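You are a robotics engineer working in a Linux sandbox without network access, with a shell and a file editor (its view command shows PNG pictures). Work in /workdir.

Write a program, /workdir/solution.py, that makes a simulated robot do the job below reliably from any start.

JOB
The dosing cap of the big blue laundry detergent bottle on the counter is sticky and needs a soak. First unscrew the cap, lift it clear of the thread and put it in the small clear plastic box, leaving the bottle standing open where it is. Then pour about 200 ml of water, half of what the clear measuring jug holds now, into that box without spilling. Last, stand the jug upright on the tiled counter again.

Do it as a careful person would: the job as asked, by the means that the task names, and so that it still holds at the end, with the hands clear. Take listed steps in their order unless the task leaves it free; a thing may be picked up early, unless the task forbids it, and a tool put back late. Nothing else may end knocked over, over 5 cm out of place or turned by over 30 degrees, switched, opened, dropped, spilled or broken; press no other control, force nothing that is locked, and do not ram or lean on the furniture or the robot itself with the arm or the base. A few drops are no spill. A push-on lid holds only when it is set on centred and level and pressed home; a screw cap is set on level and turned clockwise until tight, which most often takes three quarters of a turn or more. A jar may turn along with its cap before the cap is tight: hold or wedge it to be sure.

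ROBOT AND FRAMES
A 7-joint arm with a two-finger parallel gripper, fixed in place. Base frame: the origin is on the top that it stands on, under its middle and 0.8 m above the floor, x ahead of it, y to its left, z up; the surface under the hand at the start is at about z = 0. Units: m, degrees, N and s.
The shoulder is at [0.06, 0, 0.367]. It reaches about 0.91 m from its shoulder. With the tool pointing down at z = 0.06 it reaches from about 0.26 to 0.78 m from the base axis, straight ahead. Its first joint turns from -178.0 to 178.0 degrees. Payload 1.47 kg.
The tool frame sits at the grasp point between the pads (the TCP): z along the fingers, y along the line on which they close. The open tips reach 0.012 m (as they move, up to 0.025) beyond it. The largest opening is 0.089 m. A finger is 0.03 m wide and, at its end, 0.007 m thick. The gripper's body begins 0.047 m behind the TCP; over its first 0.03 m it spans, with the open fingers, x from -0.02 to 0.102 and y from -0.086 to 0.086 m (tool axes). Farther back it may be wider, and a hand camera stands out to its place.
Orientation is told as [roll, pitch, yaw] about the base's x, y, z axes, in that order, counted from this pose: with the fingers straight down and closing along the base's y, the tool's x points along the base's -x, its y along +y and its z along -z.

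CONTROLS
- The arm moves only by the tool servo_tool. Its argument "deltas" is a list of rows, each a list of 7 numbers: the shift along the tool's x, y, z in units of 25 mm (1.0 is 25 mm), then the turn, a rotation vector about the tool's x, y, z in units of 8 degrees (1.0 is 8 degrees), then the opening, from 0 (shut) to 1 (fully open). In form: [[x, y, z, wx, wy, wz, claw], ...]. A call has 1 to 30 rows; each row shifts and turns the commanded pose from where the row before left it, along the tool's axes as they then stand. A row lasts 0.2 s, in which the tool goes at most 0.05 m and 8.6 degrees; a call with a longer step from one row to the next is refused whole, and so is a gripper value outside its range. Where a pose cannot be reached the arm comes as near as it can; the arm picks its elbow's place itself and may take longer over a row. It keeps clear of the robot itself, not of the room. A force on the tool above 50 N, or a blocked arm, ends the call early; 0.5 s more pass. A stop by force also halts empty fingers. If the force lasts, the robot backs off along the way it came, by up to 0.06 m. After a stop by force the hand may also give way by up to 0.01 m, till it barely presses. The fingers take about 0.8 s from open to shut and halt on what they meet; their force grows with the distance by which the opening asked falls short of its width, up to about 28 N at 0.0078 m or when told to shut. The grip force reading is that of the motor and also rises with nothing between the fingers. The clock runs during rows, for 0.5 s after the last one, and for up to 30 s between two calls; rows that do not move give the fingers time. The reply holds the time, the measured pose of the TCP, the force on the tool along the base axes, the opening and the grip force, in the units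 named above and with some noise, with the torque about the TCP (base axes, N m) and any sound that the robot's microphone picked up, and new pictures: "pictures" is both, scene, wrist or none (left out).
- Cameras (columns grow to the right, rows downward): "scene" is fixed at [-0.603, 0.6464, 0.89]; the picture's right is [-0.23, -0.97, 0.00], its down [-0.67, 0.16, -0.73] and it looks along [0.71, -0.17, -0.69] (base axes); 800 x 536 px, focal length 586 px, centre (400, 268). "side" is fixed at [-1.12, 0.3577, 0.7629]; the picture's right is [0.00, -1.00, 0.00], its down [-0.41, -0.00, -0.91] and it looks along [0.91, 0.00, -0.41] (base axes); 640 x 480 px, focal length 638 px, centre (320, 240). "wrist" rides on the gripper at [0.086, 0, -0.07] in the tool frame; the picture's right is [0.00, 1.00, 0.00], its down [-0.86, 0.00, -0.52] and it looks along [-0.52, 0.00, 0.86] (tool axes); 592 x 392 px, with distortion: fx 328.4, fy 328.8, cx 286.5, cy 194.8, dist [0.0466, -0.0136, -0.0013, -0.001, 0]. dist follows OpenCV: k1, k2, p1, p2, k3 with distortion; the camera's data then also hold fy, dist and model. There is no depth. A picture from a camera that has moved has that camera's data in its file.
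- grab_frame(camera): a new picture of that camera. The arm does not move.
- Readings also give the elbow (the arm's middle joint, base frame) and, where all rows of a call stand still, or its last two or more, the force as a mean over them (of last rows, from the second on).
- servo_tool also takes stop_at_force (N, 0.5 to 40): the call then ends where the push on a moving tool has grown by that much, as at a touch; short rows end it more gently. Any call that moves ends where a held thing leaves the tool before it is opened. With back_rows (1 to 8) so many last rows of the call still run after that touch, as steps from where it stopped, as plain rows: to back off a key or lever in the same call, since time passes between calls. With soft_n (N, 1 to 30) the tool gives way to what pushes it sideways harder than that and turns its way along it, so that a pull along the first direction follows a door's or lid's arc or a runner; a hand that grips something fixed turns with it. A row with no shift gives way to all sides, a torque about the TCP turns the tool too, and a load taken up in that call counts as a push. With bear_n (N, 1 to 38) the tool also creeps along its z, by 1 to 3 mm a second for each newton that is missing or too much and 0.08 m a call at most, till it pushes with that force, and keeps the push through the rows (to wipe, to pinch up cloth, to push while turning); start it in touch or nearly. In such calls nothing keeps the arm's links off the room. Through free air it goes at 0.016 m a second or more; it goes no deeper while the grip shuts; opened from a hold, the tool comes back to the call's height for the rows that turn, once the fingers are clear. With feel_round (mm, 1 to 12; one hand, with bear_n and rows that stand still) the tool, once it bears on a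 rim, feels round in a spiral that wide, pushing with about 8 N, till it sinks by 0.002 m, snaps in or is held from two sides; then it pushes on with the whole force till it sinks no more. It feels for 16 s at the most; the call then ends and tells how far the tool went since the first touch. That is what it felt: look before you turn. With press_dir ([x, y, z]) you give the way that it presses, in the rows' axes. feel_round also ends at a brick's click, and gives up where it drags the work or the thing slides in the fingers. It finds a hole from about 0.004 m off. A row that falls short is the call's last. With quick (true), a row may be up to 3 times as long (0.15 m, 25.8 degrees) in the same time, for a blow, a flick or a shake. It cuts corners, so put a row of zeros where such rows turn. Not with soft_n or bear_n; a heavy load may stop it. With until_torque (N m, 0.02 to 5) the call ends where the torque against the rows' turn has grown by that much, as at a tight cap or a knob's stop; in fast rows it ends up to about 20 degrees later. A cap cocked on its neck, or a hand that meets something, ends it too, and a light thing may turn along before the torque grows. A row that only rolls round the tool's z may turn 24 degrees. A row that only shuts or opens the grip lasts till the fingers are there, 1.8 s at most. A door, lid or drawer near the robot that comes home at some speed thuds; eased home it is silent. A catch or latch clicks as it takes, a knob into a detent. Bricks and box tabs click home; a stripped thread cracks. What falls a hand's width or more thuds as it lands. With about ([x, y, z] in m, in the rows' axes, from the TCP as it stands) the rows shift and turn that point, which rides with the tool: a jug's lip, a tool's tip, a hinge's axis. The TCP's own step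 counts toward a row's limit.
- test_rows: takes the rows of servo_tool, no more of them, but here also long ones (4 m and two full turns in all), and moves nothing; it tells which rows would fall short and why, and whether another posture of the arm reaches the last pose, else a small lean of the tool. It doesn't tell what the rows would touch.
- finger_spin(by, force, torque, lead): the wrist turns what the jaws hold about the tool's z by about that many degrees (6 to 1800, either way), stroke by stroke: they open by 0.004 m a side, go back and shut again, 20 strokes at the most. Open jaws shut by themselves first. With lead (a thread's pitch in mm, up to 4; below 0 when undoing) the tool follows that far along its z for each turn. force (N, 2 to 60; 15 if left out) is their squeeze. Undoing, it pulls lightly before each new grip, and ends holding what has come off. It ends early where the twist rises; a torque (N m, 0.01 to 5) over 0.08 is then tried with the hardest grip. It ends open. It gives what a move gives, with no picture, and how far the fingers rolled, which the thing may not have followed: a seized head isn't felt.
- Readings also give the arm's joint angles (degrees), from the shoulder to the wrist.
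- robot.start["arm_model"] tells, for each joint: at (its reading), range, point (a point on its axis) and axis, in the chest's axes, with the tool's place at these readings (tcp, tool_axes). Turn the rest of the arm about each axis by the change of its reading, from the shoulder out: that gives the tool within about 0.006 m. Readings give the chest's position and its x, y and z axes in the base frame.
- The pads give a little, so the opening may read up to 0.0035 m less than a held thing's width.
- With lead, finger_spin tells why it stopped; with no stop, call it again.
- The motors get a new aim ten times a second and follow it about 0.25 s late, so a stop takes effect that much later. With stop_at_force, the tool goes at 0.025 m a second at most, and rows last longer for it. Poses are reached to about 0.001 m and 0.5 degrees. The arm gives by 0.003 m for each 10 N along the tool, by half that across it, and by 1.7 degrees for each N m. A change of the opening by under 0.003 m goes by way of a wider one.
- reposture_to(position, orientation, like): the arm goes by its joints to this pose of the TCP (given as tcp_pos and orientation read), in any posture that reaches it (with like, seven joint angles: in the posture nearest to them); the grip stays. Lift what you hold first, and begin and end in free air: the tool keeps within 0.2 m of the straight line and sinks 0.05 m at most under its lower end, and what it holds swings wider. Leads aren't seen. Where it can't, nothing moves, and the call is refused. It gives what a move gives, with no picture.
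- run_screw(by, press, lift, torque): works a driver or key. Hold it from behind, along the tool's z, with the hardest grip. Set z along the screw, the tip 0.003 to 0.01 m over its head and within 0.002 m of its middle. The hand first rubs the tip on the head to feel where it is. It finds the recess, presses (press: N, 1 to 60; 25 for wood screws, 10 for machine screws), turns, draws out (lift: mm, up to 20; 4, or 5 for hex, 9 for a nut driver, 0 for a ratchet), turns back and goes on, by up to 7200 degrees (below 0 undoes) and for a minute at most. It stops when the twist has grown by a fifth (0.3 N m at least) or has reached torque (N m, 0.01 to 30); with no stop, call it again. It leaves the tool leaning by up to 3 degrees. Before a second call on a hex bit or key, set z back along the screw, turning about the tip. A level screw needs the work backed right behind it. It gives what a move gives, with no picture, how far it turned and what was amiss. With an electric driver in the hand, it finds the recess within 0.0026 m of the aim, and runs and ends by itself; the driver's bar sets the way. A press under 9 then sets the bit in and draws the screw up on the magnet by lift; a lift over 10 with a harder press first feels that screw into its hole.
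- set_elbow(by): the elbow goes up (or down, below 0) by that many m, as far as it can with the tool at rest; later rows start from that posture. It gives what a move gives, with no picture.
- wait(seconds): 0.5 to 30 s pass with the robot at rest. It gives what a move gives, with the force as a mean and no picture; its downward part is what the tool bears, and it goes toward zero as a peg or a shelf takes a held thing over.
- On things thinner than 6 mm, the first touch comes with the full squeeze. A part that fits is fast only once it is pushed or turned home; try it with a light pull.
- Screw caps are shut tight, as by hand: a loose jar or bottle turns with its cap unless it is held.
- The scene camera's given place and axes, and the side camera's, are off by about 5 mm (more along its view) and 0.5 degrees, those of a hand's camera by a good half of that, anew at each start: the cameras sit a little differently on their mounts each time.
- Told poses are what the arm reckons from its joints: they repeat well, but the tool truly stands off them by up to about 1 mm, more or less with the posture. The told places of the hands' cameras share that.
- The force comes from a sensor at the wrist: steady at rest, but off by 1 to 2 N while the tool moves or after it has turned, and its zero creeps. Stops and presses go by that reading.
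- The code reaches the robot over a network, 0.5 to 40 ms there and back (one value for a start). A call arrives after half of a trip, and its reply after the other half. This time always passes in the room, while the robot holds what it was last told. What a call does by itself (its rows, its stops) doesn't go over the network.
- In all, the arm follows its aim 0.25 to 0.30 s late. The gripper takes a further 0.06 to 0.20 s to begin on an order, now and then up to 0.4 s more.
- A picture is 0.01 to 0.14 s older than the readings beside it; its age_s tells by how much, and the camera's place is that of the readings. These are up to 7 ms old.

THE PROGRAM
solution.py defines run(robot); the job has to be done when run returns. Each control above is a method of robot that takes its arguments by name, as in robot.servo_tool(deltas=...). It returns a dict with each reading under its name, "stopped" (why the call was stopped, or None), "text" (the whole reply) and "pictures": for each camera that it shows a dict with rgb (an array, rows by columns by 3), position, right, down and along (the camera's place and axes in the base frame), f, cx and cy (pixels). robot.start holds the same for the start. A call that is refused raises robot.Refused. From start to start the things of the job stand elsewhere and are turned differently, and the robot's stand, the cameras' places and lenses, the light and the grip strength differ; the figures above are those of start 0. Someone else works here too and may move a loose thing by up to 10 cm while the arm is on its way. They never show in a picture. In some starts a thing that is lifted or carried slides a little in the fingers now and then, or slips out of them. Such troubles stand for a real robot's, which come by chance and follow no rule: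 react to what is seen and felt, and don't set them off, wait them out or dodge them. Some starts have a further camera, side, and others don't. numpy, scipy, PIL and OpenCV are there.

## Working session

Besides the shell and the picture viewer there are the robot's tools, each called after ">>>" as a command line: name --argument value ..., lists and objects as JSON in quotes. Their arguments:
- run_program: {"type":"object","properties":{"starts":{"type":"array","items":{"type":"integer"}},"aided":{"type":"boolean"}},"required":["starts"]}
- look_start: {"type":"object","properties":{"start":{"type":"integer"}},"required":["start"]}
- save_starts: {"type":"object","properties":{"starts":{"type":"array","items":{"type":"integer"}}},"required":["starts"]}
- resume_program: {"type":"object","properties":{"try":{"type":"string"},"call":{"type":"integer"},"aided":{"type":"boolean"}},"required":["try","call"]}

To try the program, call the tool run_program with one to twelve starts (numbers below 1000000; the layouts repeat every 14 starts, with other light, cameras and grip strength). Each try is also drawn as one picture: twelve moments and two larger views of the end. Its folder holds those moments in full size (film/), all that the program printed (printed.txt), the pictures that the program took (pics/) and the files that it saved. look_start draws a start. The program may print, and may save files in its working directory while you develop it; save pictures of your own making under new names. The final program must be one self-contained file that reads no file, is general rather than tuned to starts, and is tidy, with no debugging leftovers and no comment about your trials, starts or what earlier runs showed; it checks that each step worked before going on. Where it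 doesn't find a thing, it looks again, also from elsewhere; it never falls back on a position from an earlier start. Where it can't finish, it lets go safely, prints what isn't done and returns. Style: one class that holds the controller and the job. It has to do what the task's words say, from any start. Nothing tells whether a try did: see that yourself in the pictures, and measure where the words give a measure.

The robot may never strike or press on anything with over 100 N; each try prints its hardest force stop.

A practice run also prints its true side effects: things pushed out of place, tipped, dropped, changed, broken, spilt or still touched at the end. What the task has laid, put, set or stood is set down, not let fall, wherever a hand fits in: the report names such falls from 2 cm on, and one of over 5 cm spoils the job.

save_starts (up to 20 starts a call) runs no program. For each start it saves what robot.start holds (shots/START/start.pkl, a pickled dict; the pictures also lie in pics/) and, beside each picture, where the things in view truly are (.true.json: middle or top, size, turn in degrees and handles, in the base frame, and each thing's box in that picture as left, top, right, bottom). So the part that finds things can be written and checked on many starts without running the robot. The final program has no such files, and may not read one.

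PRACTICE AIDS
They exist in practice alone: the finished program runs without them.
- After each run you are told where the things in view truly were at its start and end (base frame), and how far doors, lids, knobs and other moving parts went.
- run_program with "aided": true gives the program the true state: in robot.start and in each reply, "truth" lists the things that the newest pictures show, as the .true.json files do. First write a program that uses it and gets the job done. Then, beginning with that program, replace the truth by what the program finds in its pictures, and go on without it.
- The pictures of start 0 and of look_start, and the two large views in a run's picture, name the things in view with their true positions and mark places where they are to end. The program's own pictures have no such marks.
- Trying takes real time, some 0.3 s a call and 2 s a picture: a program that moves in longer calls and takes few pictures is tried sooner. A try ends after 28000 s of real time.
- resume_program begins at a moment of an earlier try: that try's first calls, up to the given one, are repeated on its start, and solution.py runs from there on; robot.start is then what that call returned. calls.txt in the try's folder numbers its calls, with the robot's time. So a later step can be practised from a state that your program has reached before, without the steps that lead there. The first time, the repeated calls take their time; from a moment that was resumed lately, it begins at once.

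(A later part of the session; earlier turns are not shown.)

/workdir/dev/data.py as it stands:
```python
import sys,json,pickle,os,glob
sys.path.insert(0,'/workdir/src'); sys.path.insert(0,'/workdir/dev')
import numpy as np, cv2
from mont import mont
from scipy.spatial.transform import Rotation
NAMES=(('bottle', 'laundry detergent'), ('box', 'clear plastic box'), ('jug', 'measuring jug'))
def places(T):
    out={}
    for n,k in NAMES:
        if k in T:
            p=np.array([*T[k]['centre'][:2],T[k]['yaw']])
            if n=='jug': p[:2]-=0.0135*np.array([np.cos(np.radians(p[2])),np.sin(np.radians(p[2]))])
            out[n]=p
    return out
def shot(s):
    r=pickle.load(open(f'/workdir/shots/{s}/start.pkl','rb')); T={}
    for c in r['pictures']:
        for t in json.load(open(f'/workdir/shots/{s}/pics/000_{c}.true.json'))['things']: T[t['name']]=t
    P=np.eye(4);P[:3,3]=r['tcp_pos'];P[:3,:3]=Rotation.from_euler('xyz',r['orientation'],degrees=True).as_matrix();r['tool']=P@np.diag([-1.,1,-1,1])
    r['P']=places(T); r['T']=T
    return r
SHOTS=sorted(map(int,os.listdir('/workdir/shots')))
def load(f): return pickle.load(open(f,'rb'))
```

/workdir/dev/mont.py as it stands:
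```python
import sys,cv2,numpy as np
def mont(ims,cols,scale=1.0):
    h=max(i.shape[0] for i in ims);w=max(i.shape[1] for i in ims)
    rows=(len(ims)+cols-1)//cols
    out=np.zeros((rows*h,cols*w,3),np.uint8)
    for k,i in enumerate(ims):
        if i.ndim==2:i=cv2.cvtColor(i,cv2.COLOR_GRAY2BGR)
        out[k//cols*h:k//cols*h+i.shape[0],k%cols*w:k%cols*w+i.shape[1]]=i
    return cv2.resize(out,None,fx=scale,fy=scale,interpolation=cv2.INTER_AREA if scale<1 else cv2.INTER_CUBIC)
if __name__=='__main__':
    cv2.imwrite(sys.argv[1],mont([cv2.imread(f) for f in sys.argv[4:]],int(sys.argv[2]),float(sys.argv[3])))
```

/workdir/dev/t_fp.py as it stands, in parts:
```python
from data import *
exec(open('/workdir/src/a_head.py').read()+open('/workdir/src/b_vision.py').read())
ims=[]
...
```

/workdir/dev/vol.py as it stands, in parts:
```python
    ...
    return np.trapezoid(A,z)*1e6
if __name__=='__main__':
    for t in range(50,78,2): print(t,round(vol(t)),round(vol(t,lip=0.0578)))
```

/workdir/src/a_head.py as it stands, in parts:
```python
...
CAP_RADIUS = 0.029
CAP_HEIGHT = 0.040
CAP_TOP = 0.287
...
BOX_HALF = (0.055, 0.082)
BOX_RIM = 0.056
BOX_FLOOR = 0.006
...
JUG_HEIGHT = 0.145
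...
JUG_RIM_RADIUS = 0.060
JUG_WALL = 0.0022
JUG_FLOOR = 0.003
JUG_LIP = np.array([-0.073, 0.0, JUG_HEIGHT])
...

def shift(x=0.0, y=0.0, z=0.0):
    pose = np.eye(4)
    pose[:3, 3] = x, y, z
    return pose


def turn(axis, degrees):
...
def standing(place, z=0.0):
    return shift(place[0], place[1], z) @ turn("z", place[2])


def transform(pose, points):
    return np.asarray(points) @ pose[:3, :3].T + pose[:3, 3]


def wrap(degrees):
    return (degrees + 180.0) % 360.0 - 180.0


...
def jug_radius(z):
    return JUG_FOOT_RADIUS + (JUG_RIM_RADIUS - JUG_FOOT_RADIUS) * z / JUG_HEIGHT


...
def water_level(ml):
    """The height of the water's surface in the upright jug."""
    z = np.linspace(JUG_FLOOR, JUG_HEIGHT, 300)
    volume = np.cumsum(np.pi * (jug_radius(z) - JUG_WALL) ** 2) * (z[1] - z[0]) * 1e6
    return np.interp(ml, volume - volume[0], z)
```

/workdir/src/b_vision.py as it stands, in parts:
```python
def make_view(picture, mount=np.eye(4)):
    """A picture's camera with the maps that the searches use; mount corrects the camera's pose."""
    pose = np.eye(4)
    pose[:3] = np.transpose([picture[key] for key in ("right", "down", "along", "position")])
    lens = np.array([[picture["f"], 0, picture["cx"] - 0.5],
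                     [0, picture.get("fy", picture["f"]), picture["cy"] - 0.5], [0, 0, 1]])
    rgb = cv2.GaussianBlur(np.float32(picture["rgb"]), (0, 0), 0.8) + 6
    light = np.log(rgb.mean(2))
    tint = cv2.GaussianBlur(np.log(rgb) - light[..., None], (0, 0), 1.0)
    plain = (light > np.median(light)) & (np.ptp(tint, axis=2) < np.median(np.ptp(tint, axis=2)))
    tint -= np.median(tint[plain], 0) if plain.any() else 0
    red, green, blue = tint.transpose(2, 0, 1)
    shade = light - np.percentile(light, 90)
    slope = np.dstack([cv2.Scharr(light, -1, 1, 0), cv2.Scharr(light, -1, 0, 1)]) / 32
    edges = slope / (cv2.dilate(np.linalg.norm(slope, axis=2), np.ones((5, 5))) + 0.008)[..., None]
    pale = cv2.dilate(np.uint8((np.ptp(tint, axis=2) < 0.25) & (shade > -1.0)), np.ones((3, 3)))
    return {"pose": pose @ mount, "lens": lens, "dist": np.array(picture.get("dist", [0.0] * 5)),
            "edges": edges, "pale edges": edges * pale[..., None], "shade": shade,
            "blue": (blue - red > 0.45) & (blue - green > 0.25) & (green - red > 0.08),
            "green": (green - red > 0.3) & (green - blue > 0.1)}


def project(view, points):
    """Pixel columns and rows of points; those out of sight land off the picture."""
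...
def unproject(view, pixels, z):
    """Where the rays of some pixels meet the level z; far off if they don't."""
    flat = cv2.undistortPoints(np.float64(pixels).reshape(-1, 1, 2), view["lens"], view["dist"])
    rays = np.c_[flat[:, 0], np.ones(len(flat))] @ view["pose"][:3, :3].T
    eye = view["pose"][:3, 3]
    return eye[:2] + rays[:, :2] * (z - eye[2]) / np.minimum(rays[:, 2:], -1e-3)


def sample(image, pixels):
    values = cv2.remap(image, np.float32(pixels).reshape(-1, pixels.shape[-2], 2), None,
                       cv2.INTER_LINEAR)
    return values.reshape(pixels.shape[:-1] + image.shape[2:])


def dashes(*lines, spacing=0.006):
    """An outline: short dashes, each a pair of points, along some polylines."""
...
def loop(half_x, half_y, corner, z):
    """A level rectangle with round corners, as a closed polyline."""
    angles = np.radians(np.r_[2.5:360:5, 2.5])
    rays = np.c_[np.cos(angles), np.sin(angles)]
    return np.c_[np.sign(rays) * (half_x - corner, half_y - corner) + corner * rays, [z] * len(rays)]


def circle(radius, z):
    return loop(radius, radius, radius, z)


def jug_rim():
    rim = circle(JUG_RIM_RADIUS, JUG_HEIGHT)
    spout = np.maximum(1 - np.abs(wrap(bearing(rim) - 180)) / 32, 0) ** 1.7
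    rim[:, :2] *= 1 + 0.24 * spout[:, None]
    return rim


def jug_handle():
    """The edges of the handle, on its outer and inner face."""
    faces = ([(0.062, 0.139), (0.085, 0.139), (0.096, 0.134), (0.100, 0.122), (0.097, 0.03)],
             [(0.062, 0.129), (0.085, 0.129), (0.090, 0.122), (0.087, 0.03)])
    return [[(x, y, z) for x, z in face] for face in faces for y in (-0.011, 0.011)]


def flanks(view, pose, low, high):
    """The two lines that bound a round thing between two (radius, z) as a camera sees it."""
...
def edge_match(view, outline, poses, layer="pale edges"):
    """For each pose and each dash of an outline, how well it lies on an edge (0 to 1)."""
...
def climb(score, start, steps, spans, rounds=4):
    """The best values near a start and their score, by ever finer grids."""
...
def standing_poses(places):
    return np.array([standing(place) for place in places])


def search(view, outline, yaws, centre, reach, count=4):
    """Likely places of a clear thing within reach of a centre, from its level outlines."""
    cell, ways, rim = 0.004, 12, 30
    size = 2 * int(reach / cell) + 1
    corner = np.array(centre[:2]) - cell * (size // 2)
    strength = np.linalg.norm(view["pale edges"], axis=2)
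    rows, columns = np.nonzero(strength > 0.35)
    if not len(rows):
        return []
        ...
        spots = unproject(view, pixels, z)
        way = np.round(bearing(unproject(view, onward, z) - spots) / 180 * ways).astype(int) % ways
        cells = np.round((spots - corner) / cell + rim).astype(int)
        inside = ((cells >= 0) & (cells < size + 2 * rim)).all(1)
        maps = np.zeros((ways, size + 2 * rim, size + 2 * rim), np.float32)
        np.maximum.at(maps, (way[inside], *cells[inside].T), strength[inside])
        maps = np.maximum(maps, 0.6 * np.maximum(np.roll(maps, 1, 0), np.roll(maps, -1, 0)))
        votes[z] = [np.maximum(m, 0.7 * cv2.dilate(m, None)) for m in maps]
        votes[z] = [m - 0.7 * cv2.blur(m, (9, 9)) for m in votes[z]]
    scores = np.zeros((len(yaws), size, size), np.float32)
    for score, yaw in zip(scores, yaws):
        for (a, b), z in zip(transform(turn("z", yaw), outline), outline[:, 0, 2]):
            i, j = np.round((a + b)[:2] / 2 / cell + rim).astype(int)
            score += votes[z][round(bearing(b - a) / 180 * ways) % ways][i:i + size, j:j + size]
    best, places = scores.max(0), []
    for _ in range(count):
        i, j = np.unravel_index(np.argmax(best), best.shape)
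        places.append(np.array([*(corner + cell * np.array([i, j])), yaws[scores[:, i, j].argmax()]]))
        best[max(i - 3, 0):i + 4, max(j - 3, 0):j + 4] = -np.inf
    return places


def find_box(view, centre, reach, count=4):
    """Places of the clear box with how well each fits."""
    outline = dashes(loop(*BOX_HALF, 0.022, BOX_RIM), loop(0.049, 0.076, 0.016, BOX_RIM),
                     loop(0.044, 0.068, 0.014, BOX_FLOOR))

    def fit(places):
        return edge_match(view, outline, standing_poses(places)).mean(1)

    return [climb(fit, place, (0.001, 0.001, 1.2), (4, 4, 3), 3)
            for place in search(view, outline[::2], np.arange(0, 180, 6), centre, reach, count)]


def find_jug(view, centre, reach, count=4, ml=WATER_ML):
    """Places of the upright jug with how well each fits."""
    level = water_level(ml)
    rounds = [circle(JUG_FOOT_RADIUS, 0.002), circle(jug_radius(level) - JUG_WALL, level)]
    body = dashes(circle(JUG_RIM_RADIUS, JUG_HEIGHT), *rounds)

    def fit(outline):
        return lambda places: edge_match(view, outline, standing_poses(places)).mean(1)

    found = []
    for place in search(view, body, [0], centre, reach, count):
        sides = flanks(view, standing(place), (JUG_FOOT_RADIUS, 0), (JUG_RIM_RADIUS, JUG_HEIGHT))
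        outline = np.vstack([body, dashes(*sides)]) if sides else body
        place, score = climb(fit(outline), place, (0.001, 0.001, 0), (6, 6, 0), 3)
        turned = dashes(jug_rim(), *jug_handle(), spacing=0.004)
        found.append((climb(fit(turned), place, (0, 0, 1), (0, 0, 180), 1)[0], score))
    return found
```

View /tmp/m.png

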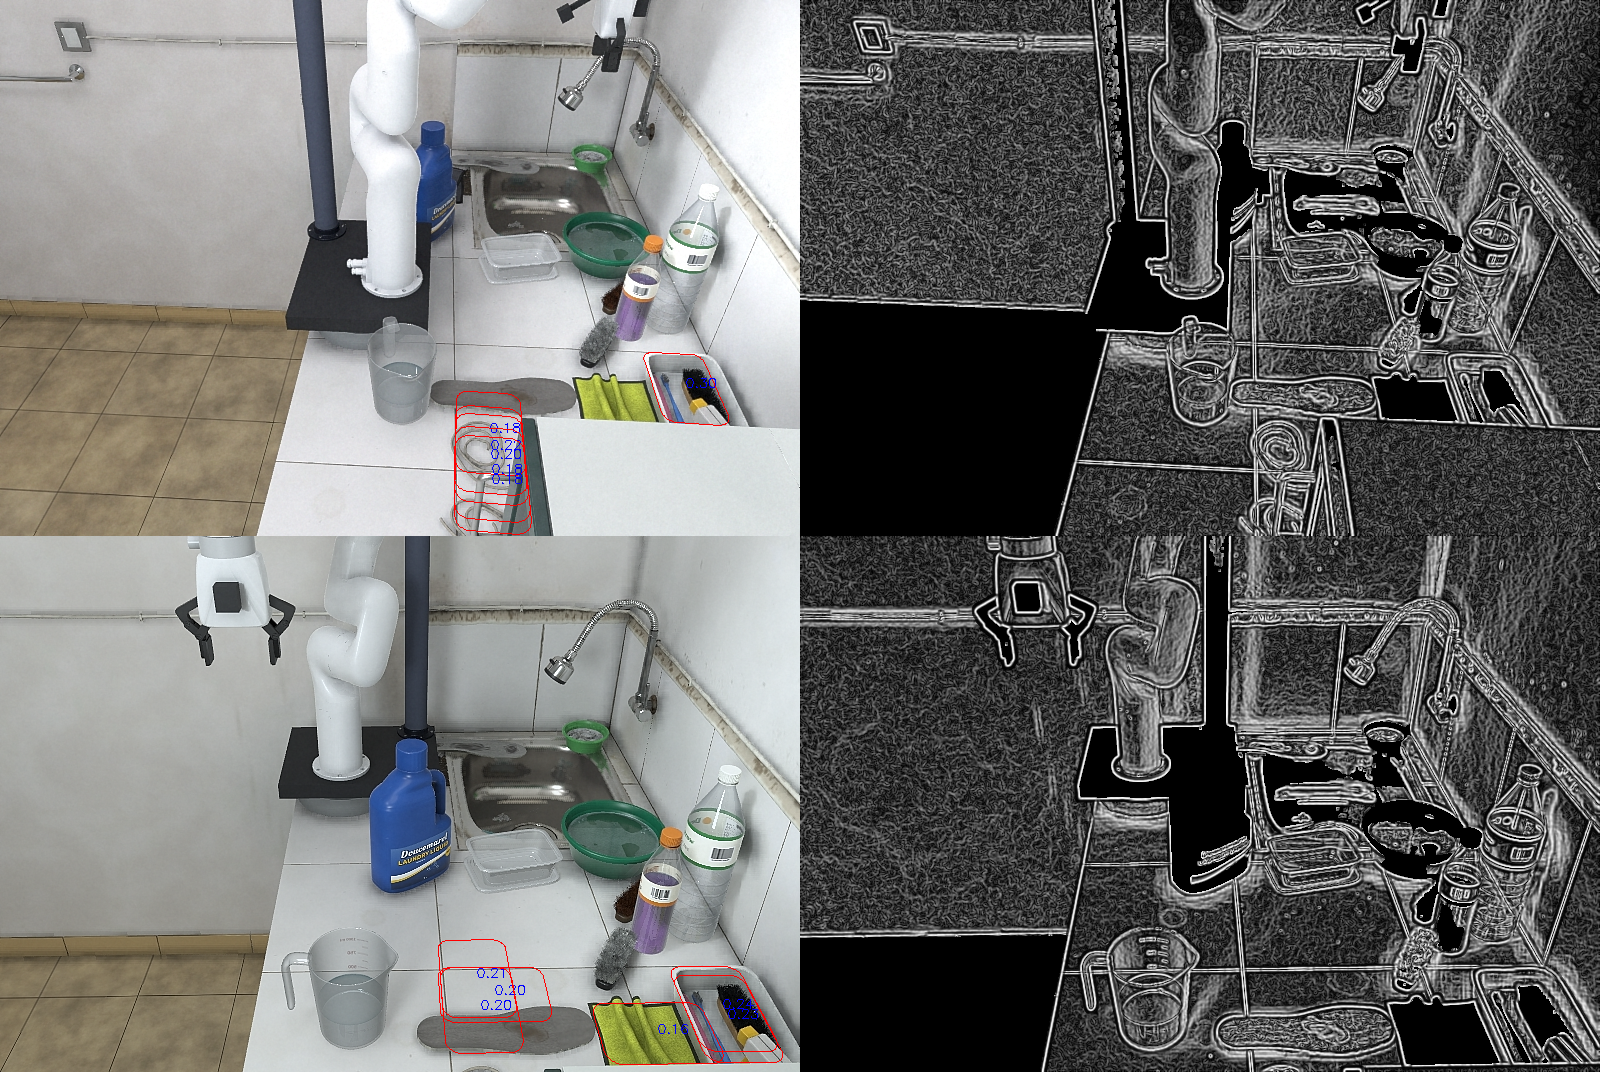

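```bash
cd /workdir && python - <<'E'
s=open('src/b_vision.py').read()
s=s.replace('''    pale = cv2.dilate(np.uint8((np.ptp(tint, axis=2) < 0.25) & (shade > -1.0)), np.ones((3, 3)))
''','''    pale = np.float32((np.ptp(tint, axis=2) < 0.25) & (shade > -1.0))
''').replace('''"edges": edges, "pale edges": edges * pale[..., None], "shade": shade,''','''"edges": edges, "pale edges": edges * cv2.dilate(pale, None)[..., None],
            "shade": shade, "pale": pale,''')
s=s.replace('''def search(view, outline, yaws, centre, reach, count=4):''','''def murk(view, spots, z):
    """The share of dark or coloured pixels where a clear thing would stand."""
    patch = np.array([(x, y, z) for x in np.linspace(-0.035, 0.035, 5)
                      for y in np.linspace(-0.035, 0.035, 5)])
    return sample(1 - view["pale"], project(view, spots[:, None] * (1, 1, 0) + patch)).mean(1)


def search(view, outline, yaws, centre, reach, count=4):''')
s=s.replace('''        votes[z] = [m - 0.7 * cv2.blur(m, (9, 9)) for m in votes[z]]
''','''        votes[z] = np.array(votes[z]) - KK * cv2.blur(np.mean(votes[z], 0), (7, 7))
''')
s=s.replace('''    best, places = scores.max(0), []
''','''    spots = np.dstack([corner + cell * np.indices((size, size)).transpose(1, 2, 0),
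                       np.full((size, size), np.mean(list(votes)))])
    murky = cv2.blur(sample(1 - view["pale"], project(view, spots)), (19, 19))
    best, places = scores.max(0) * (1 - murky), []
''').replace("best[max(i - 3, 0):i + 4, max(j - 3, 0):j + 4]","best[max(i - 5, 0):i + 6, max(j - 5, 0):j + 6]")
s=s.replace('''    outline = dashes(loop(*BOX_HALF, 0.022, BOX_RIM), loop(0.049, 0.076, 0.016, BOX_RIM),
                     loop(0.044, 0.068, 0.014, BOX_FLOOR))
''','''    outline = dashes(loop(0.0555, 0.083, 0.022, BOX_RIM), loop(0.0445, 0.068, 0.014, BOX_FLOOR))
''')
s=s.replace('''        return edge_match(view, outline, standing_poses(places)).mean(1)

    return [climb''','''        return edge_match(view, outline, standing_poses(places)).mean(1) * (1 - murk(view, places, 0.02))

    return [climb''').replace("outline[::2], np","outline, np")
s=s.replace("circle(JUG_RIM_RADIUS, JUG_HEIGHT), *rounds","circle(JUG_RIM_RADIUS - 0.0005, JUG_HEIGHT), *rounds")
s+="\nimport os; KK=float(os.environ.get('KK',1))\n"
open('src/b_vision.py','w').write(s)
s=open('src/a_head.py').read().replace("JUG_FLOOR = 0.003","JUG_FLOOR = 0.004").replace("JUG_WALL = 0.0022","JUG_WALL = 0.002"); open('src/a_head.py','w').write(s)
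E
cat > dev/t_coarse.py <<'E'
from data import *
import time
exec(open('/workdir/src/a_head.py').read()+open('/workdir/src/b_vision.py').read())
from multiprocessing import Pool
def one(s):
    r=shot(s); out=[]
    v=make_view(r['pictures'][sys.argv[1]])
    for n,f in (('box',find_box),('jug',find_jug)):
        c=f(v,(0.06,0),0.95,6); P=r['P'][n]
        ok=[np.hypot(*(x[0]-P)[:2])<0.05 for x in c]
        out.append((ok.index(True) if any(ok) else 9,max([x[1] for x,o in zip(c,ok) if o]+[0]),max([x[1] for x,o in zip(c,ok) if not o]+[0])))
    return out
if __name__=='__main__':
    cv2.setNumThreads(1)
    with Pool(2) as p: R=np.array(p.map(one,SHOTS))
    for k,n in enumerate(('box','jug')):
        r=R[:,k]; print(n,'rank',np.bincount(r[:,0].astype(int)),'true',np.percentile(r[:,1],[0,10,50,100]).round(2),'false',np.percentile(r[:,2],[50,90,100]).round(2),[(s,*x.round(2).tolist()) for s,x in zip(SHOTS,r) if x[1]<x[2]+.01])
E
cd dev; for k in 1 1.5; do KK=$k OMP_NUM_THREADS=1 python t_coarse.py scene; done; OMP_NUM_THREADS=1 python t_coarse.py side
```

```text
box rank [60] true [0.29 0.35 0.42 0.55] false [0.27 0.33 0.4 ] []
jug rank [56  2  0  0  0  0  0  0  0  2] true [0.   0.25 0.35 0.44] false [0.21 0.23 0.25] [(18, 1.0, 0.19, 0.21), (110, 9.0, 0.0, 0.16), (126, 0.0, 0.22, 0.22), (138, 9.0, 0.0, 0.17)]
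box rank [60] true [0.29 0.35 0.42 0.55] false [0.26 0.32 0.4 ] []
jug rank [56  1  1  0  0  0  0  0  0  2] true [0.   0.25 0.35 0.44] false [0.21 0.23 0.25] [(18, 2.0, 0.19, 0.21), (110, 9.0, 0.0, 0.16), (126, 0.0, 0.22, 0.22), (138, 9.0, 0.0, 0.17)]
box rank [32  5  2  2  0  0  0  0  0 19] true [0.   0.   0.28 0.51] false [0.26 0.29 0.34] [(3, 0.0, 0.26, 0.27), (5, 1.0, 0.15, 0.24), (7, 9.0, 0.0, 0.26), (9, 9.0, 0.0, 0.29), (12, 9.0, 0.0, 0.27), (17, 9.0, 0.0, 0.26), (18, 0.0, 0.21, 0.22), (19, 9.0, 0.0, 0.3), (101, 0.0, 0.28, 0.27), (102, 0.0, 0.19, 0.19), (103, 9.0, 0.0, 0.22), (107, 9.0, 0.0, 0.25), (116, 9.0, 0.0, 0.24), (117, 9.0, 0.0, 0.24), (118, 3.0, 0.25, 0.32), (120, 9.0, 0.0, 0.25), (122, 9.0, 0.0, 0.25), (125, 1.0, 0.28, 0.27), (126, 9.0, 0.0, 0.21), (129, 9.0, 0.0, 0.28), (131, 9.0, 0.0, 0.29), (134, 9.0, 0.0, 0.26), (135, 9.0, 0.0, 0.21), (136, 9.0, 0.0, 0.26), (137, 9.0, 0.0, 0.25), (138, 9.0, 0.0, 0.25)]
jug rank [48  2  4  0  0  0  0  0  0  6] true [0.   0.13 0.29 0.39] false [0.18 0.21 0.23] [(4, 9.0, 0.0, 0.17), (7, 9.0, 0.0, 0.18), (12, 2.0, 0.14, 0.17), (19, 2.0, 0.17, 0.21), (108, 9.0, 0.0, 0.16), (110, 9.0, 0.0, 0.19), (124, 9.0, 0.0, 0.18), (131, 2.0, 0.17, 0.21), (138, 9.0, 0.0, 0.17)]
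```

```bash
cd /workdir && python - <<'E'
s=open('src/b_vision.py').read()
s=s.replace('''    slope = np.dstack([cv2.Scharr(light, -1, 1, 0), cv2.Scharr(light, -1, 0, 1)]) / 32
''','''    slope = np.dstack([cv2.Scharr(np.exp(shade), -1, *way) for way in ((1, 0), (0, 1))]) / 32
''').replace("+ 0.008)[","+ 0.007)[").replace("KK * ","").replace("\nimport os; KK=float(os.environ.get('KK',1))\n","")
s+='''

def camera_shift(values):
    return shift(*values[:3]) @ turn("z", values[3])


def find_mount(view, tool):
    """How the hand's camera sits off its told pose, from the outline of the open fingers."""
    finger = np.array(FINGER_OUTLINE)
    outline = transform(np.linalg.inv(view["pose"]) @ tool,
                        dashes(finger, finger * (1, -1, 1), spacing=0.0015))

    def fit(shifts):
        poses = view["pose"] @ np.linalg.inv([camera_shift(values) for values in shifts])
        return edge_match(view, outline, poses, "edges").mean(1)

    rough = climb(fit, np.zeros(4), (0.0006, 0.0006, 0.0014, 0), (10, 10, 6, 0), 1)[0]
    return climb(fit, rough, (0.0003, 0.0003, 0.0006, 0.25), (2, 2, 2, 3), 3)
FINGER_OUTLINE = [(-0.014, 0.0444, -0.02), (-0.014, 0.0444, 0.011), (0.014, 0.0444, 0.011), (0.015, 0.0464, 0.012), (0.015, 0.0525, 0.012), (0.015, 0.0525, -0.006), (0.015, 0.054, -0.007), (0.015, 0.054, -0.028)]
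'''
open('src/b_vision.py','w').write(s)
E
cat > dev/t_mount.py <<'E'
from data import *
import time
exec(open('/workdir/src/a_head.py').read()+open('/workdir/src/b_vision.py').read())
from multiprocessing import Pool
def one(s):
    r=shot(s); pic=r['pictures']['wrist']; v=make_view(pic); m,sc=find_mount(v,r['tool'])
    v=make_view(pic,camera_shift(m)); out=[]
    for sg in (1,-1):
        ys,zs=np.meshgrid(np.arange(0.036,0.062,0.0001),np.arange(0.016,-0.034,-0.0001))
        a=sample(np.exp(v['shade']),project(v,transform(r['tool'],np.dstack([0*ys+.015,sg*ys,zs]))))
        xs,zs=np.meshgrid(np.arange(-0.02,0.02,0.0001),np.arange(0.016,-0.034,-0.0001))
        b=sample(np.exp(v['shade']),project(v,transform(r['tool'],np.dstack([xs,0*xs+sg*.0444,zs]))))
        out.append(np.hstack([a,b]))
    return np.r_[m[:3]*1000,m[3],sc,1000*(np.linalg.inv(r['tool'])@v['pose'])[:3,3]],np.hstack(out)
if __name__=='__main__':
    cv2.setNumThreads(1)
    with Pool(2) as p: R=p.map(one,SHOTS)
    M=np.array([r[0] for r in R]); print(M.mean(0).round(2),M.std(0).round(2),M.min(0).round(2),M.max(0).round(2),sep='\n'); print(np.sort(M[:,4]).round(2)[:12])
    im=np.mean([r[1] for r in R if r[0][4]>np.median(M[:,4])],0); im=cv2.cvtColor(np.uint8(np.clip(im**.7*300,0,255)),cv2.COLOR_GRAY2BGR)
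    im[::20,::20]=(0,0,255); im[160::100,:,1]=128
    for o in (0,660): im[:,o+40:o+260:100,1]=128; im[:,o+260:o+660:100,2]=128
    cv2.imwrite('/tmp/m.png',im)
E
cd dev; time OMP_NUM_THREADS=1 python t_mount.py
```

```text
[ 3.000e-01 -6.500e-01 -2.900e-01 -3.000e-02  5.300e-01  8.707e+01
  1.400e-01 -6.954e+01]
[1.95 1.98 2.66 0.18 0.05 2.09 1.72 2.41]
[ -2.55  -5.55  -6.85  -0.44   0.42  82.46  -2.92 -76.1 ]
[  5.55   3.     6.7    0.38   0.66  92.7    4.4  -63.72]
[0.42 0.43 0.43 0.46 0.47 0.47 0.47 0.48 0.49 0.49 0.49 0.49]
real	0m26.927s
user	0m43.950s
sys	0m1.866s
```

View /tmp/m.png

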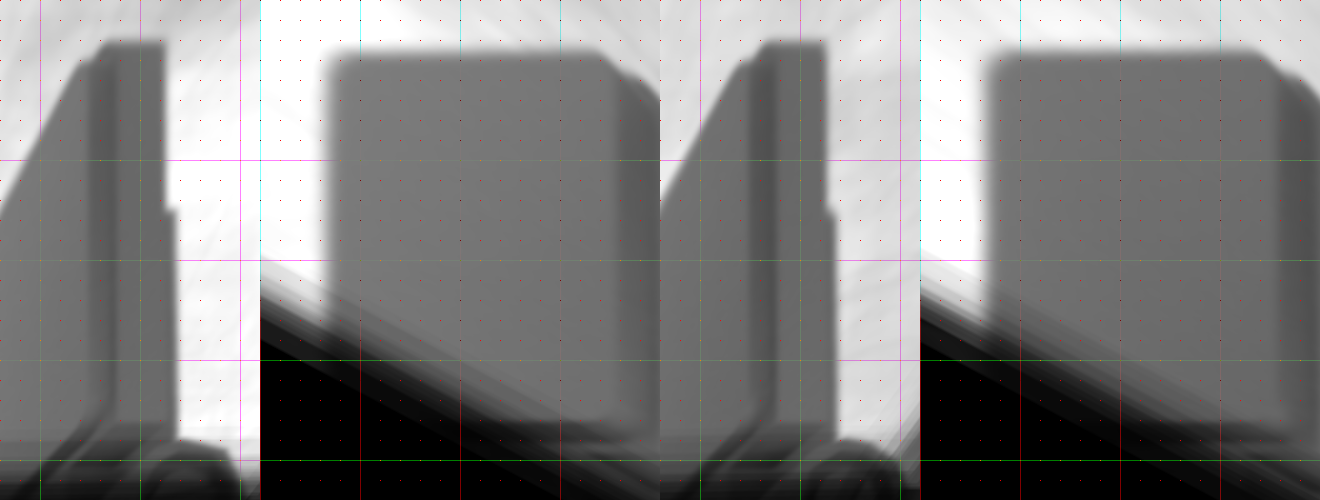

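```bash
cd /workdir && sed -i '/^FINGER_OUTLINE/d' src/b_vision.py && python - <<'E'
s=open('src/a_head.py').read()
s=s.replace('''])


def shift(''','''])
# The outline of a fully open finger as the hand's camera sees it, in tool axes.
FINGER_OUTLINE = np.array([
    (-0.0143, 0.0444, -0.018), (-0.0143, 0.0444, 0.011), (0.0135, 0.0444, 0.011),
    (0.0142, 0.0465, 0.012), (0.0142, 0.0526, 0.012), (0.0142, 0.0526, -0.0045),
    (0.0142, 0.0537, -0.0055), (0.0142, 0.0537, -0.027),
])


def shift(''')
open('src/a_head.py','w').write(s)
s=open('src/b_vision.py').read()
s=s.replace('''    finger = np.array(FINGER_OUTLINE)
''','').replace("dashes(finger, finger * (1, -1, 1), spacing=0.0015))","dashes(FINGER_OUTLINE, FINGER_OUTLINE * (1, -1, 1), spacing=0.0015))")
open('src/b_vision.py','w').write(s)
E
cat > dev/t_carve.py <<'E'
from data import *
exec(open('/workdir/src/a_head.py').read()+open('/workdir/src/b_vision.py').read())
runs=sorted(glob.glob('../runs/012*'))+['../runs/009_start9','../runs/010_start10','../runs/010_start16']
MO={}
for r in runs:
    d=load(sorted(glob.glob(r+'/*.pkl'))[0]); MO[r]=find_mount(make_view(d['pic']),d['tool'])[0]
pickle.dump(MO,open('mounts.pkl','wb'))
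xs,ys,zs=np.arange(-.1,.1,.002),np.arange(-.06,.06,.002),np.arange(.3,0,-.002)
G=np.stack(np.meshgrid(xs,ys,zs,indexing='ij'),-1); A=0;N=0
for r in runs:
    for f in sorted(glob.glob(r+'/*.pkl'))[:4]:
        d=load(f)
        if 'bottle' not in d['P'] or d['held']: continue
        v=make_view(d['pic'],camera_shift(MO[r])); px=project(v,transform(standing(d['P']['bottle']),G))
        b=np.float32(ndimage.binary_fill_holes(v['blue'])); known=np.float32((b>0)|(v['shade']>-1.2))
        A=A+sample(b,px); N=N+sample(known,px)
for s in SHOTS:
    r=shot(s); v=make_view(r['pictures']['scene']); px=project(v,transform(standing(r['P']['bottle']),G))
    b=np.float32(ndimage.binary_fill_holes(v['blue'])); A=A+.3*sample(b,px); N=N+.3*sample(b*0+1,px)
V=A/np.maximum(N,1)
im=np.hstack([V.max(1).T,V.max(0).T]+[np.pad(V[:,:,k],((25,25),(0,0))) for k in (130,75,45)])
im=cv2.resize(cv2.applyColorMap(np.uint8(np.clip((V0:=im)*2-1,0,1)*255),cv2.COLORMAP_TURBO),None,fx=4,fy=4,interpolation=0); im[::20,::20]=255; im[::100,::4]=255; im[::4,200]=255; im[::4,520::240]=255
cv2.imwrite('/tmp/m.png',im)
E
cd dev; time python t_carve.py
```

```text
real	0m40.088s
user	0m37.988s
sys	0m1.559s
```

View /tmp/m.png

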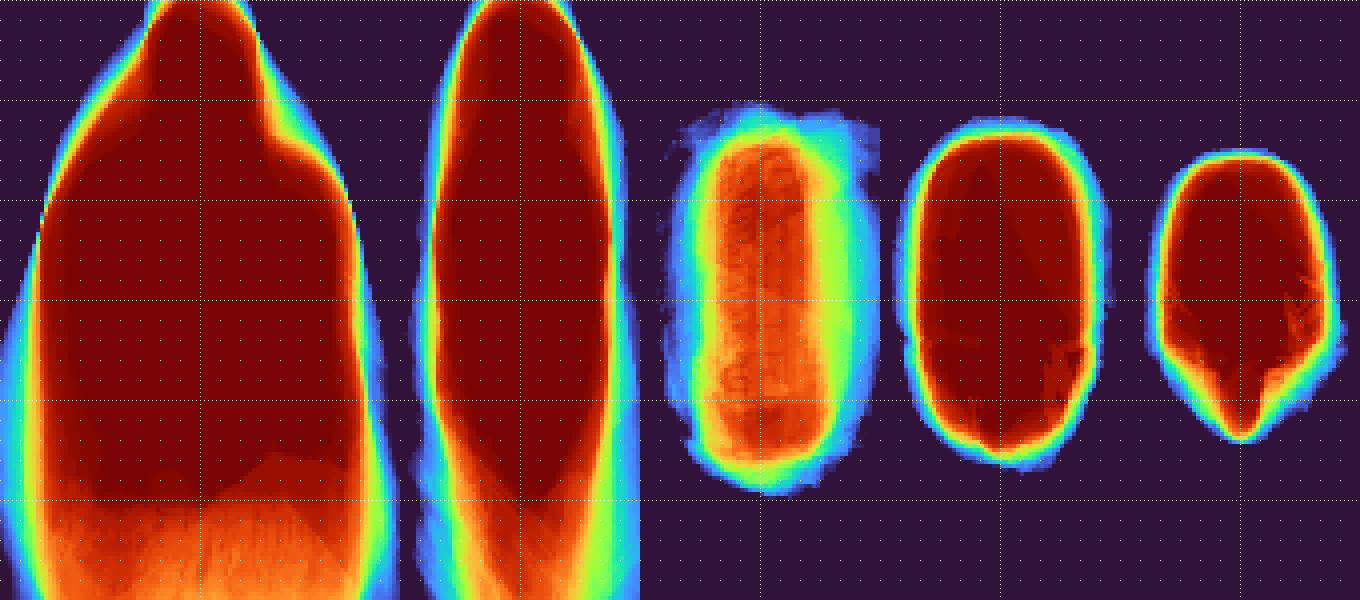

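```bash
cd /workdir && cat >> src/b_vision.py <<'E'


def largest_blob(mask):
    labels, count = ndimage.label(cv2.morphologyEx(np.uint8(mask), cv2.MORPH_CLOSE, np.ones((5, 5))))
    if not count:
        return mask
    return ndimage.binary_fill_holes(labels == 1 + np.argmax(np.bincount(labels.ravel())[1:]))


def silhouette(view, parts, pose):
    """The pixels that some convex parts cover."""
    mask = np.zeros(view["shade"].shape, np.uint8)
    for part in parts:
        corners = np.int32(16 * project(view, transform(pose, part)))
        cv2.fillConvexPoly(mask, cv2.convexHull(corners), 1, shift=4)
    return mask


def bottle_parts():
    lower = np.vstack([loop(0.082, 0.045, 0.035, 0), loop(0.081, 0.044, 0.035, 0.12)])
    upper = np.vstack([loop(0.081, 0.044, 0.035, 0.12), loop(0.079, 0.043, 0.035, 0.17),
                       loop(0.068, 0.039, 0.033, 0.205), circle(0.03, 0.24)])
    upper[:, 0] = np.minimum(upper[:, 0], 0.027)
    handle = [(x, y, z) for y in (-0.009, 0.009)
              for x, z in ((0.02, 0.12), (0.075, 0.12), (0.073, 0.2), (0.06, 0.22), (0.02, 0.23))]
    cap = np.vstack([circle(CAP_RADIUS, 0.24), circle(CAP_RADIUS, CAP_TOP)])
    return [lower[1::3], upper[1::3], handle, cap[1::3]]


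def find_bottle(view):
    """The place of the capped blue bottle, how well its shape fits and how well its cap."""
    blob = np.uint8(largest_blob(view["blue"]))
    area, parts = cv2.countNonZero(blob), bottle_parts()
    if area < 600:
        return None, 0.0, 0.0

    def overlap(places):
        masks = (silhouette(view, parts, standing(place)) for place in places)
        return [cv2.countNonZero(mask & blob) / (0.6 * area + 0.4 * cv2.countNonZero(mask | blob))
                for mask in masks]

    middle = unproject(view, np.mean(np.nonzero(blob), 1)[::-1], 0.17)[0]
    place = climb(overlap, (*middle, 0), (0.02, 0.02, 40), (4, 4, 4), 3)[0]
    place, shape = max((climb(overlap, place + (0, 0, flip), (0.004, 0.004, 8), (2, 2, 2), 3)
                        for flip in (0, 180)), key=lambda found: found[1])
    sides = flanks(view, standing(place), (CAP_RADIUS, CAP_TOP - CAP_HEIGHT), (CAP_RADIUS, CAP_TOP))
    outline = dashes(circle(CAP_RADIUS - 0.0005, CAP_TOP - 0.001), *sides, spacing=0.003)
    place, cap = climb(lambda places: edge_match(view, outline, standing_poses(places), "edges").mean(1),
                       place, (0.0006, 0.0006, 0), (14, 14, 0), 3)
    return place, shape, cap
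E
cat > dev/t_fine.py <<'E'
from data import *
import time
exec(open('/workdir/src/a_head.py').read()+open('/workdir/src/b_vision.py').read())
from multiprocessing import Pool
MO=load('mounts.pkl')
def err(p,P,k=1): return f'{1000*(p[0]-P[0]):.0f},{1000*(p[1]-P[1]):.0f},{wrap(k*(p[2]-P[2]))/k:.0f}'
def one(r):
    out=r[8:]+' '+str((MO[r][:3]*1000).round())
    for n,fs in (('bottle',sorted(glob.glob(r+'/*bottle.pkl'))[:2]),('box',sorted(glob.glob(r+'/*box.pkl'))),('jug',sorted(glob.glob(r+'/*jug.pkl'))[:3])):
        if n not in sys.argv: continue
        out+=' | '+n
        for f in fs:
            d=load(f); v=make_view(d['pic'],camera_shift(MO[r]))
            if n not in d['P']: continue
            P=d['P'][n]
            if n=='bottle': p,a,b=find_bottle(v); out+=f' [{err(p,P)} {a:.2f} {b:.2f}]'
            else:
                if d['tool'][2,3]<.06: continue
                c=(find_box if n=='box' else find_jug)(v,P,0.15,3); p,a=max(c,key=lambda x:x[1]); b=max([x[1] for x in c if np.hypot(*(x[0]-P)[:2])>.012]+[0]); out+=f' [{err(p,P,1+(n=="box"))} {a:.2f} {b:.2f}]'
    return out
def sc(s):
    r=shot(s); p,a,b=find_bottle(make_view(r['pictures']['scene'])); return f"{s}[{err(p,r['P']['bottle'],2)} {a:.2f}]"
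if __name__=='__main__':
    cv2.setNumThreads(1)
    with Pool(2) as p:
        print(*p.map(one,list(MO)),sep='\n')
        if 'scene' in sys.argv: print(*p.map(sc,SHOTS))
E
cd dev; time OMP_NUM_THREADS=1 python t_fine.py bottle box jug scene
```

```text
012_start0 [-0.  1.  1.] | bottle [-1,-0,0 0.95 0.31] [0,1,0 0.95 0.45] | box [-1,1,0 0.49 0.36] [-2,8,0 0.15 0.14] [-14,104,0 0.15 0.15] [-1,1,1 0.29 0.26] [-8,0,1 0.28 0.23] | jug [0,-0,0 0.33 0.10] [-1,-2,1 0.35 0.11] [0,1,-164 0.37 0.08]
012_start1 [-1.  1. -1.] | bottle [1,1,1 0.94 0.43] [0,-1,1 0.93 0.34] | box [-0,1,0 0.55 0.38] [3,2,-1 0.35 0.25] [11,4,1 0.17 0.15] [1,1,1 0.35 0.28] [-0,1,1 0.34 0.26] | jug [-4,-0,0 0.33 0.12] [-2,-1,1 0.34 0.12] [-2,-0,-1 0.37 0.07]
012_start11 [ 3.  1. -2.] | bottle [1,-1,4 0.91 0.44] [-2,-1,4 0.97 0.32] | box [1,2,-0 0.56 0.38] [3,-0,0 0.43 0.28] [2,-1,1 0.23 0.17] [-0,2,0 0.36 0.30] [0,2,0 0.35 0.28] | jug [1,0,129 0.35 0.12] [1,-1,-2 0.34 0.12] [1,-1,-177 0.35 0.08]
012_start12 [ 2. -2.  0.] | bottle [0,0,1 0.96 0.46] [1,-0,3 0.92 0.36] | box [0,-2,0 0.50 0.32] [-2,-1,-0 0.35 0.21] [7,1,-0 0.16 0.12] [-2,-2,-1 0.29 0.24] [-2,-3,-0 0.32 0.23] | jug [-2,0,6 0.37 0.09] [-1,0,6 0.34 0.10] [-0,1,-1 0.33 0.13]
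012_start13 [-1.  2. -1.] | bottle [1,-0,-1 0.97 0.46] [1,-3,-3 0.92 0.40] | box [-1,-1,-0 0.48 0.33] [-1,-1,0 0.40 0.22] [4,1,-0 0.18 0.11] [-1,-2,-1 0.28 0.23] | jug [-0,-1,0 0.52 0.10] [-0,-1,0 0.51 0.10] [-1,-1,0 0.38 0.11]
012_start2 [ 2. -1. -2.] | bottle [2,-3,0 0.93 0.35] [1,-3,-2 0.97 0.36] | box [-1,-1,1 0.50 0.34] [18,131,-12 0.20 0.20] [41,129,-12 0.17 0.17] [-2,-1,0 0.27 0.26] [-2,-1,1 0.26 0.25] | jug [-1,-3,0 0.30 0.11] [-1,-3,0 0.33 0.11] [-1,-0,-163 0.35 0.12]
012_start3 [ 0. -1.  1.] | bottle [1,1,-1 0.92 0.43] [-2,2,1 0.97 0.29] | box [-1,1,0 0.48 0.32] [-1,0,0 0.38 0.24] [4,2,0 0.19 0.11] [-1,1,1 0.29 0.22] [-1,0,1 0.28 0.24] | jug [0,2,0 0.48 0.11] [0,3,0 0.50 0.10] [-1,4,134 0.37 0.10]
012_start4 [-3.  2. -0.] | bottle [0,2,4 0.92 0.35] [4,1,2 0.96 0.32] | box [-0,2,0 0.47 0.37] [1,3,0 0.36 0.28] [2,2,0 0.21 0.16] [-0,1,1 0.31 0.27] [-0,2,1 0.31 0.26] | jug [1,1,1 0.31 0.12] [1,1,1 0.31 0.14] [-1,0,0 0.29 0.09]
012_start5 [ 2.  1. -2.] | bottle [-1,-2,-3 0.97 0.37] [-1,-2,-1 0.91 0.34] | box [-4,-0,-1 0.49 0.37] [-2,2,-0 0.37 0.23] [-1,-1,0 0.17 0.13] [-3,-1,0 0.33 0.23] [-4,-1,0 0.30 0.22] | jug [1,-1,0 0.42 0.10] [1,-1,0 0.41 0.10] [0,-1,-146 0.36 0.09]
012_start6 [1. 3. 1.] | bottle [0,-0,2 0.93 0.43] [-1,0,-4 0.97 0.35] | box [-2,2,-1 0.46 0.32] | jug [-2,-0,0 0.50 0.11]
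012_start7 [-4. -1.  4.] | bottle [-2,0,2 0.96 0.40] [2,1,-2 0.92 0.34] | box [-2,1,-0 0.51 0.30] [-2,4,0 0.34 0.25] [-1,2,0 0.19 0.13] [-1,1,-0 0.31 0.23] [-2,0,0 0.31 0.24] | jug [0,1,-3 0.34 0.10] [1,1,-3 0.35 0.10] [-2,-1,0 0.33 0.08]
012_start8 [ 4. -0.  2.] | bottle [2,1,-1 0.92 0.39] [-0,-1,5 0.98 0.32] | box [1,0,0 0.48 0.31] [-1,0,-0 0.34 0.22] [6,3,0 0.14 0.11] [-0,0,0 0.27 0.21] [-1,1,0 0.29 0.23] | jug [1,2,0 0.48 0.12] [1,2,0 0.51 0.11] [2,4,-1 0.39 0.09]
009_start9 [-3.  3. -1.] | bottle [2,1,-1 0.92 0.41] [2,-3,5 0.97 0.35] | box [-1,-1,1 0.46 0.33] [-1,-0,0 0.28 0.21] [5,2,1 0.17 0.11] [-1,0,1 0.27 0.23] [-1,-2,-0 0.30 0.25] | jug [0,1,0 0.52 0.10] [-0,1,0 0.51 0.10] [-1,0,10 0.35 0.09]
010_start10 [-1.  1.  2.] | bottle [2,-1,-1 0.95 0.33] [2,1,1 0.96 0.43] | box [1,3,1 0.49 0.37] [-4,48,-12 0.24 0.24] [10,16,0 0.15 0.15] [0,3,1 0.32 0.24] [-18,13,1 0.27 0.27] | jug [-1,1,-1 0.27 0.13] [-1,1,-3 0.27 0.12] [-1,-2,-1 0.36 0.06]
010_start16 [ 0.  2. -5.] | bottle [1,-3,0 0.93 0.32] [0,-3,0 0.96 0.33] | box [-1,1,1 0.46 0.33] [-104,138,78 0.20 0.20] [-54,138,78 0.24 0.24] [-0,0,1 0.29 0.27] [0,1,1 0.30 0.26] | jug [-2,-3,1 0.36 0.12] [-2,-3,0 0.34 0.16] [-2,-1,-162 0.32 0.12]
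0[2,9,2 0.90] 1[1,-4,-7 0.88] 2[-4,-6,0 0.87] 3[7,1,-1 0.95] 4[-0,-7,0 0.93] 5[-7,44,67 0.86] 6[3,1,4 0.91] 7[-0,-6,10 0.97] 8[7,-5,3 0.92] 9[9,-7,3 0.90] 10[-6,1,-3 0.90] 11[1,-2,8 0.88] 12[5,8,7 0.93] 13[3,1,3 0.96] 14[3,-9,0 0.95] 15[5,-8,-5 0.90] 16[-8,2,-4 0.94] 17[-3,-4,1 0.94] 18[4,2,4 0.91] 19[19,75,33 0.83] 100[-0,1,-4 0.93] 101[-3,-3,-5 0.92] 102[-11,-3,10 0.85] 103[-26,57,3 0.87] 104[5,10,4 0.97] 105[-5,5,-2 0.87] 106[-0,7,1 0.94] 107[-4,-4,3 0.90] 108[2,5,5 0.89] 109[-10,-0,4 0.84] 110[-4,5,-1 0.90] 111[3,-6,-3 0.93] 112[-2,-4,4 0.97] 113[-1,-3,-1 0.92] 114[-8,-5,-2 0.85] 115[4,-16,9 0.94] 116[2,3,-2 0.90] 117[1,-21,5 0.88] 118[22,5,2 0.97] 119[12,-3,8 0.89] 120[6,5,5 0.93] 121[2,3,-3 0.91] 122[0,-5,-1 0.90] 123[8,9,-2 0.89] 124[1,8,-3 0.91] 125[4,16,-5 0.87] 126[-5,9,-10 0.90] 127[0,5,-5 0.89] 128[6,2,0 0.94] 129[-17,0,-7 0.93] 130[-8,4,4 0.89] 131[0,4,2 0.89] 132[-0,1,0 0.97] 133[-7,-4,0 0.97] 134[-4,-9,5 0.92] 135[-9,7,-1 0.90] 136[-5,3,-1 0.91] 137[-2,-1,4 0.89] 138[-2,7,1 0.97] 139[-9,-0,1 0.95]
real	1m36.705s
user	2m20.735s
sys	0m1.877s
```

```bash
cd /workdir/dev && cat > t_bias.py <<'E'
from data import *
exec(open('/workdir/src/a_head.py').read()+open('/workdir/src/b_vision.py').read())
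from multiprocessing import Pool
MO=load('mounts.pkl')
def one(r):
    out=[]
    for n,k,z in (('bottle',1,.286),('bottle',0,.286),('jug',0,.145),('box',0,.056)):
        d=load(sorted(glob.glob(r+f'/*{n}.pkl'))[k]); v=make_view(d['pic'],camera_shift(MO[r])); P=d['P'][n]
        p=find_bottle(v)[0] if n=='bottle' else max((find_box if n=='box' else find_jug)(v,P,0.05,2),key=lambda x:x[1])[0]
        e=v['pose'][:3,:3].T@np.r_[(p-P)[:2],0]; out+=[e[0]*1000,e[1]*1000]
        if n=='bottle':
            best=max((climb(lambda q: edge_match(v,dashes(circle(rr,.286),spacing=.002),standing_poses(q),'edges').mean(1),p,(.0003,.0003,0),(8,8,0),2)[1],rr) for rr in np.arange(.026,.031,.0002)); out.append(best[1]*1000)
    return out
if __name__=='__main__':
    cv2.setNumThreads(1); np.set_printoptions(suppress=True,precision=1,linewidth=200)
    with Pool(2) as p: R=np.array(p.map(one,list(MO)))
    print(R); print(R.mean(0),R.std(0))
    ims=[]
    for r,n,k in (('012_start11','jug',0),('012_start12','jug',0),('012_start0','jug',2),('012_start4','bottle',1),('012_start13','bottle',1),('012_start2','bottle',1)):
        r='../runs/'+r; d=load(sorted(glob.glob(r+f'/*{n}.pkl'))[k]); v=make_view(d['pic'],camera_shift(MO[r])); P=d['P'][n]
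        p=find_bottle(v)[0] if n=='bottle' else max(find_jug(v,P,0.05,2),key=lambda x:x[1])[0]; p[2]=P[2]
        c=project(v,[*P[:2],.27 if n=='bottle' else .12]); f=3.5 if n=='bottle' else 2.4 if k==0 else 1.6
        im=cv2.warpAffine(d['pic']['rgb'][:,:,::-1],np.c_[f*np.eye(2),300-f*c],(600,600),flags=cv2.INTER_CUBIC)
        o=dashes(circle(.0285,.286),spacing=.004) if n=='bottle' else dashes(jug_rim(),*jug_handle(),circle(.05,.002),circle(jug_radius(water_level(400))-.002,water_level(400)))
        for q,col in ((P,(0,255,0)),(p,(0,0,255)))[n=='jug':]:
            for x in project(v,transform(standing(q),o[:,0])): cv2.circle(im,tuple(np.int32(np.round(300+f*(x-c)))),1,col,-1)
        ims.append(im)
    cv2.imwrite('/tmp/m.png',mont(ims,3))
E
OMP_NUM_THREADS=1 python t_bias.py
```

```text
[[-0.3 -0.6 28.2 -0.5  0.1 27.   0.1  0.2 -1.4 -0.8]
 [-0.2 -0.8 27.4 -1.  -0.9 27.2  3.8  1.6 -0.2  1.3]
 [ 1.3 -1.4 26.4  0.8 -0.7 27.2 -0.8 -0.2 -1.3  1.2]
 [-0.9 -0.  27.4 -0.  -0.3 26.6 -0.6  1.3  1.2  1.5]
 [-1.  -2.1 27.4  0.4 -1.  26.4  0.5  0.3  0.2  1. ]
 [ 2.7  2.2 26.6  1.4  2.7 27.4 -1.4  2.6 -0.6  1.1]
 [ 1.4  2.1 27.6 -0.5 -1.2 27.6 -2.2 -0.4 -1.  -0.5]
 [-3.1 -1.5 26.2 -0.6 -1.3 27.2  0.3 -1.  -1.8 -0.2]
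 [ 1.7 -0.3 27.4 -0.4  1.8 27.6 -0.4 -0.5 -1.7  2.9]
 [-0.5 -1.2 27.4 -0.3 -0.3 26.8  1.7 -0.6  0.3  2.8]
 [-0.9 -1.9 26.4 -2.1 -0.4 27.2 -0.7 -0.6 -1.8  0.3]
 [ 0.7 -0.8 27.4 -0.1 -1.7 27.6 -2.2 -0.9  0.6 -0.4]
 [-2.4 -2.6 27.4 -0.3 -1.4 26.4 -1.1 -0.6 -0.1  0.7]
 [-1.3 -1.3 26.6  2.1 -1.3 26.8 -1.2 -0.1 -2.5 -1.2]
 [ 1.7  1.8 27.   1.1  3.1 27.  -2.6  2.3 -1.2 -0.8]]
[-0.1 -0.6 27.1  0.  -0.2 27.1 -0.5  0.2 -0.8  0.6] [1.6 1.4 0.5 1.  1.4 0.4 1.6 1.1 1.  1.2]
```

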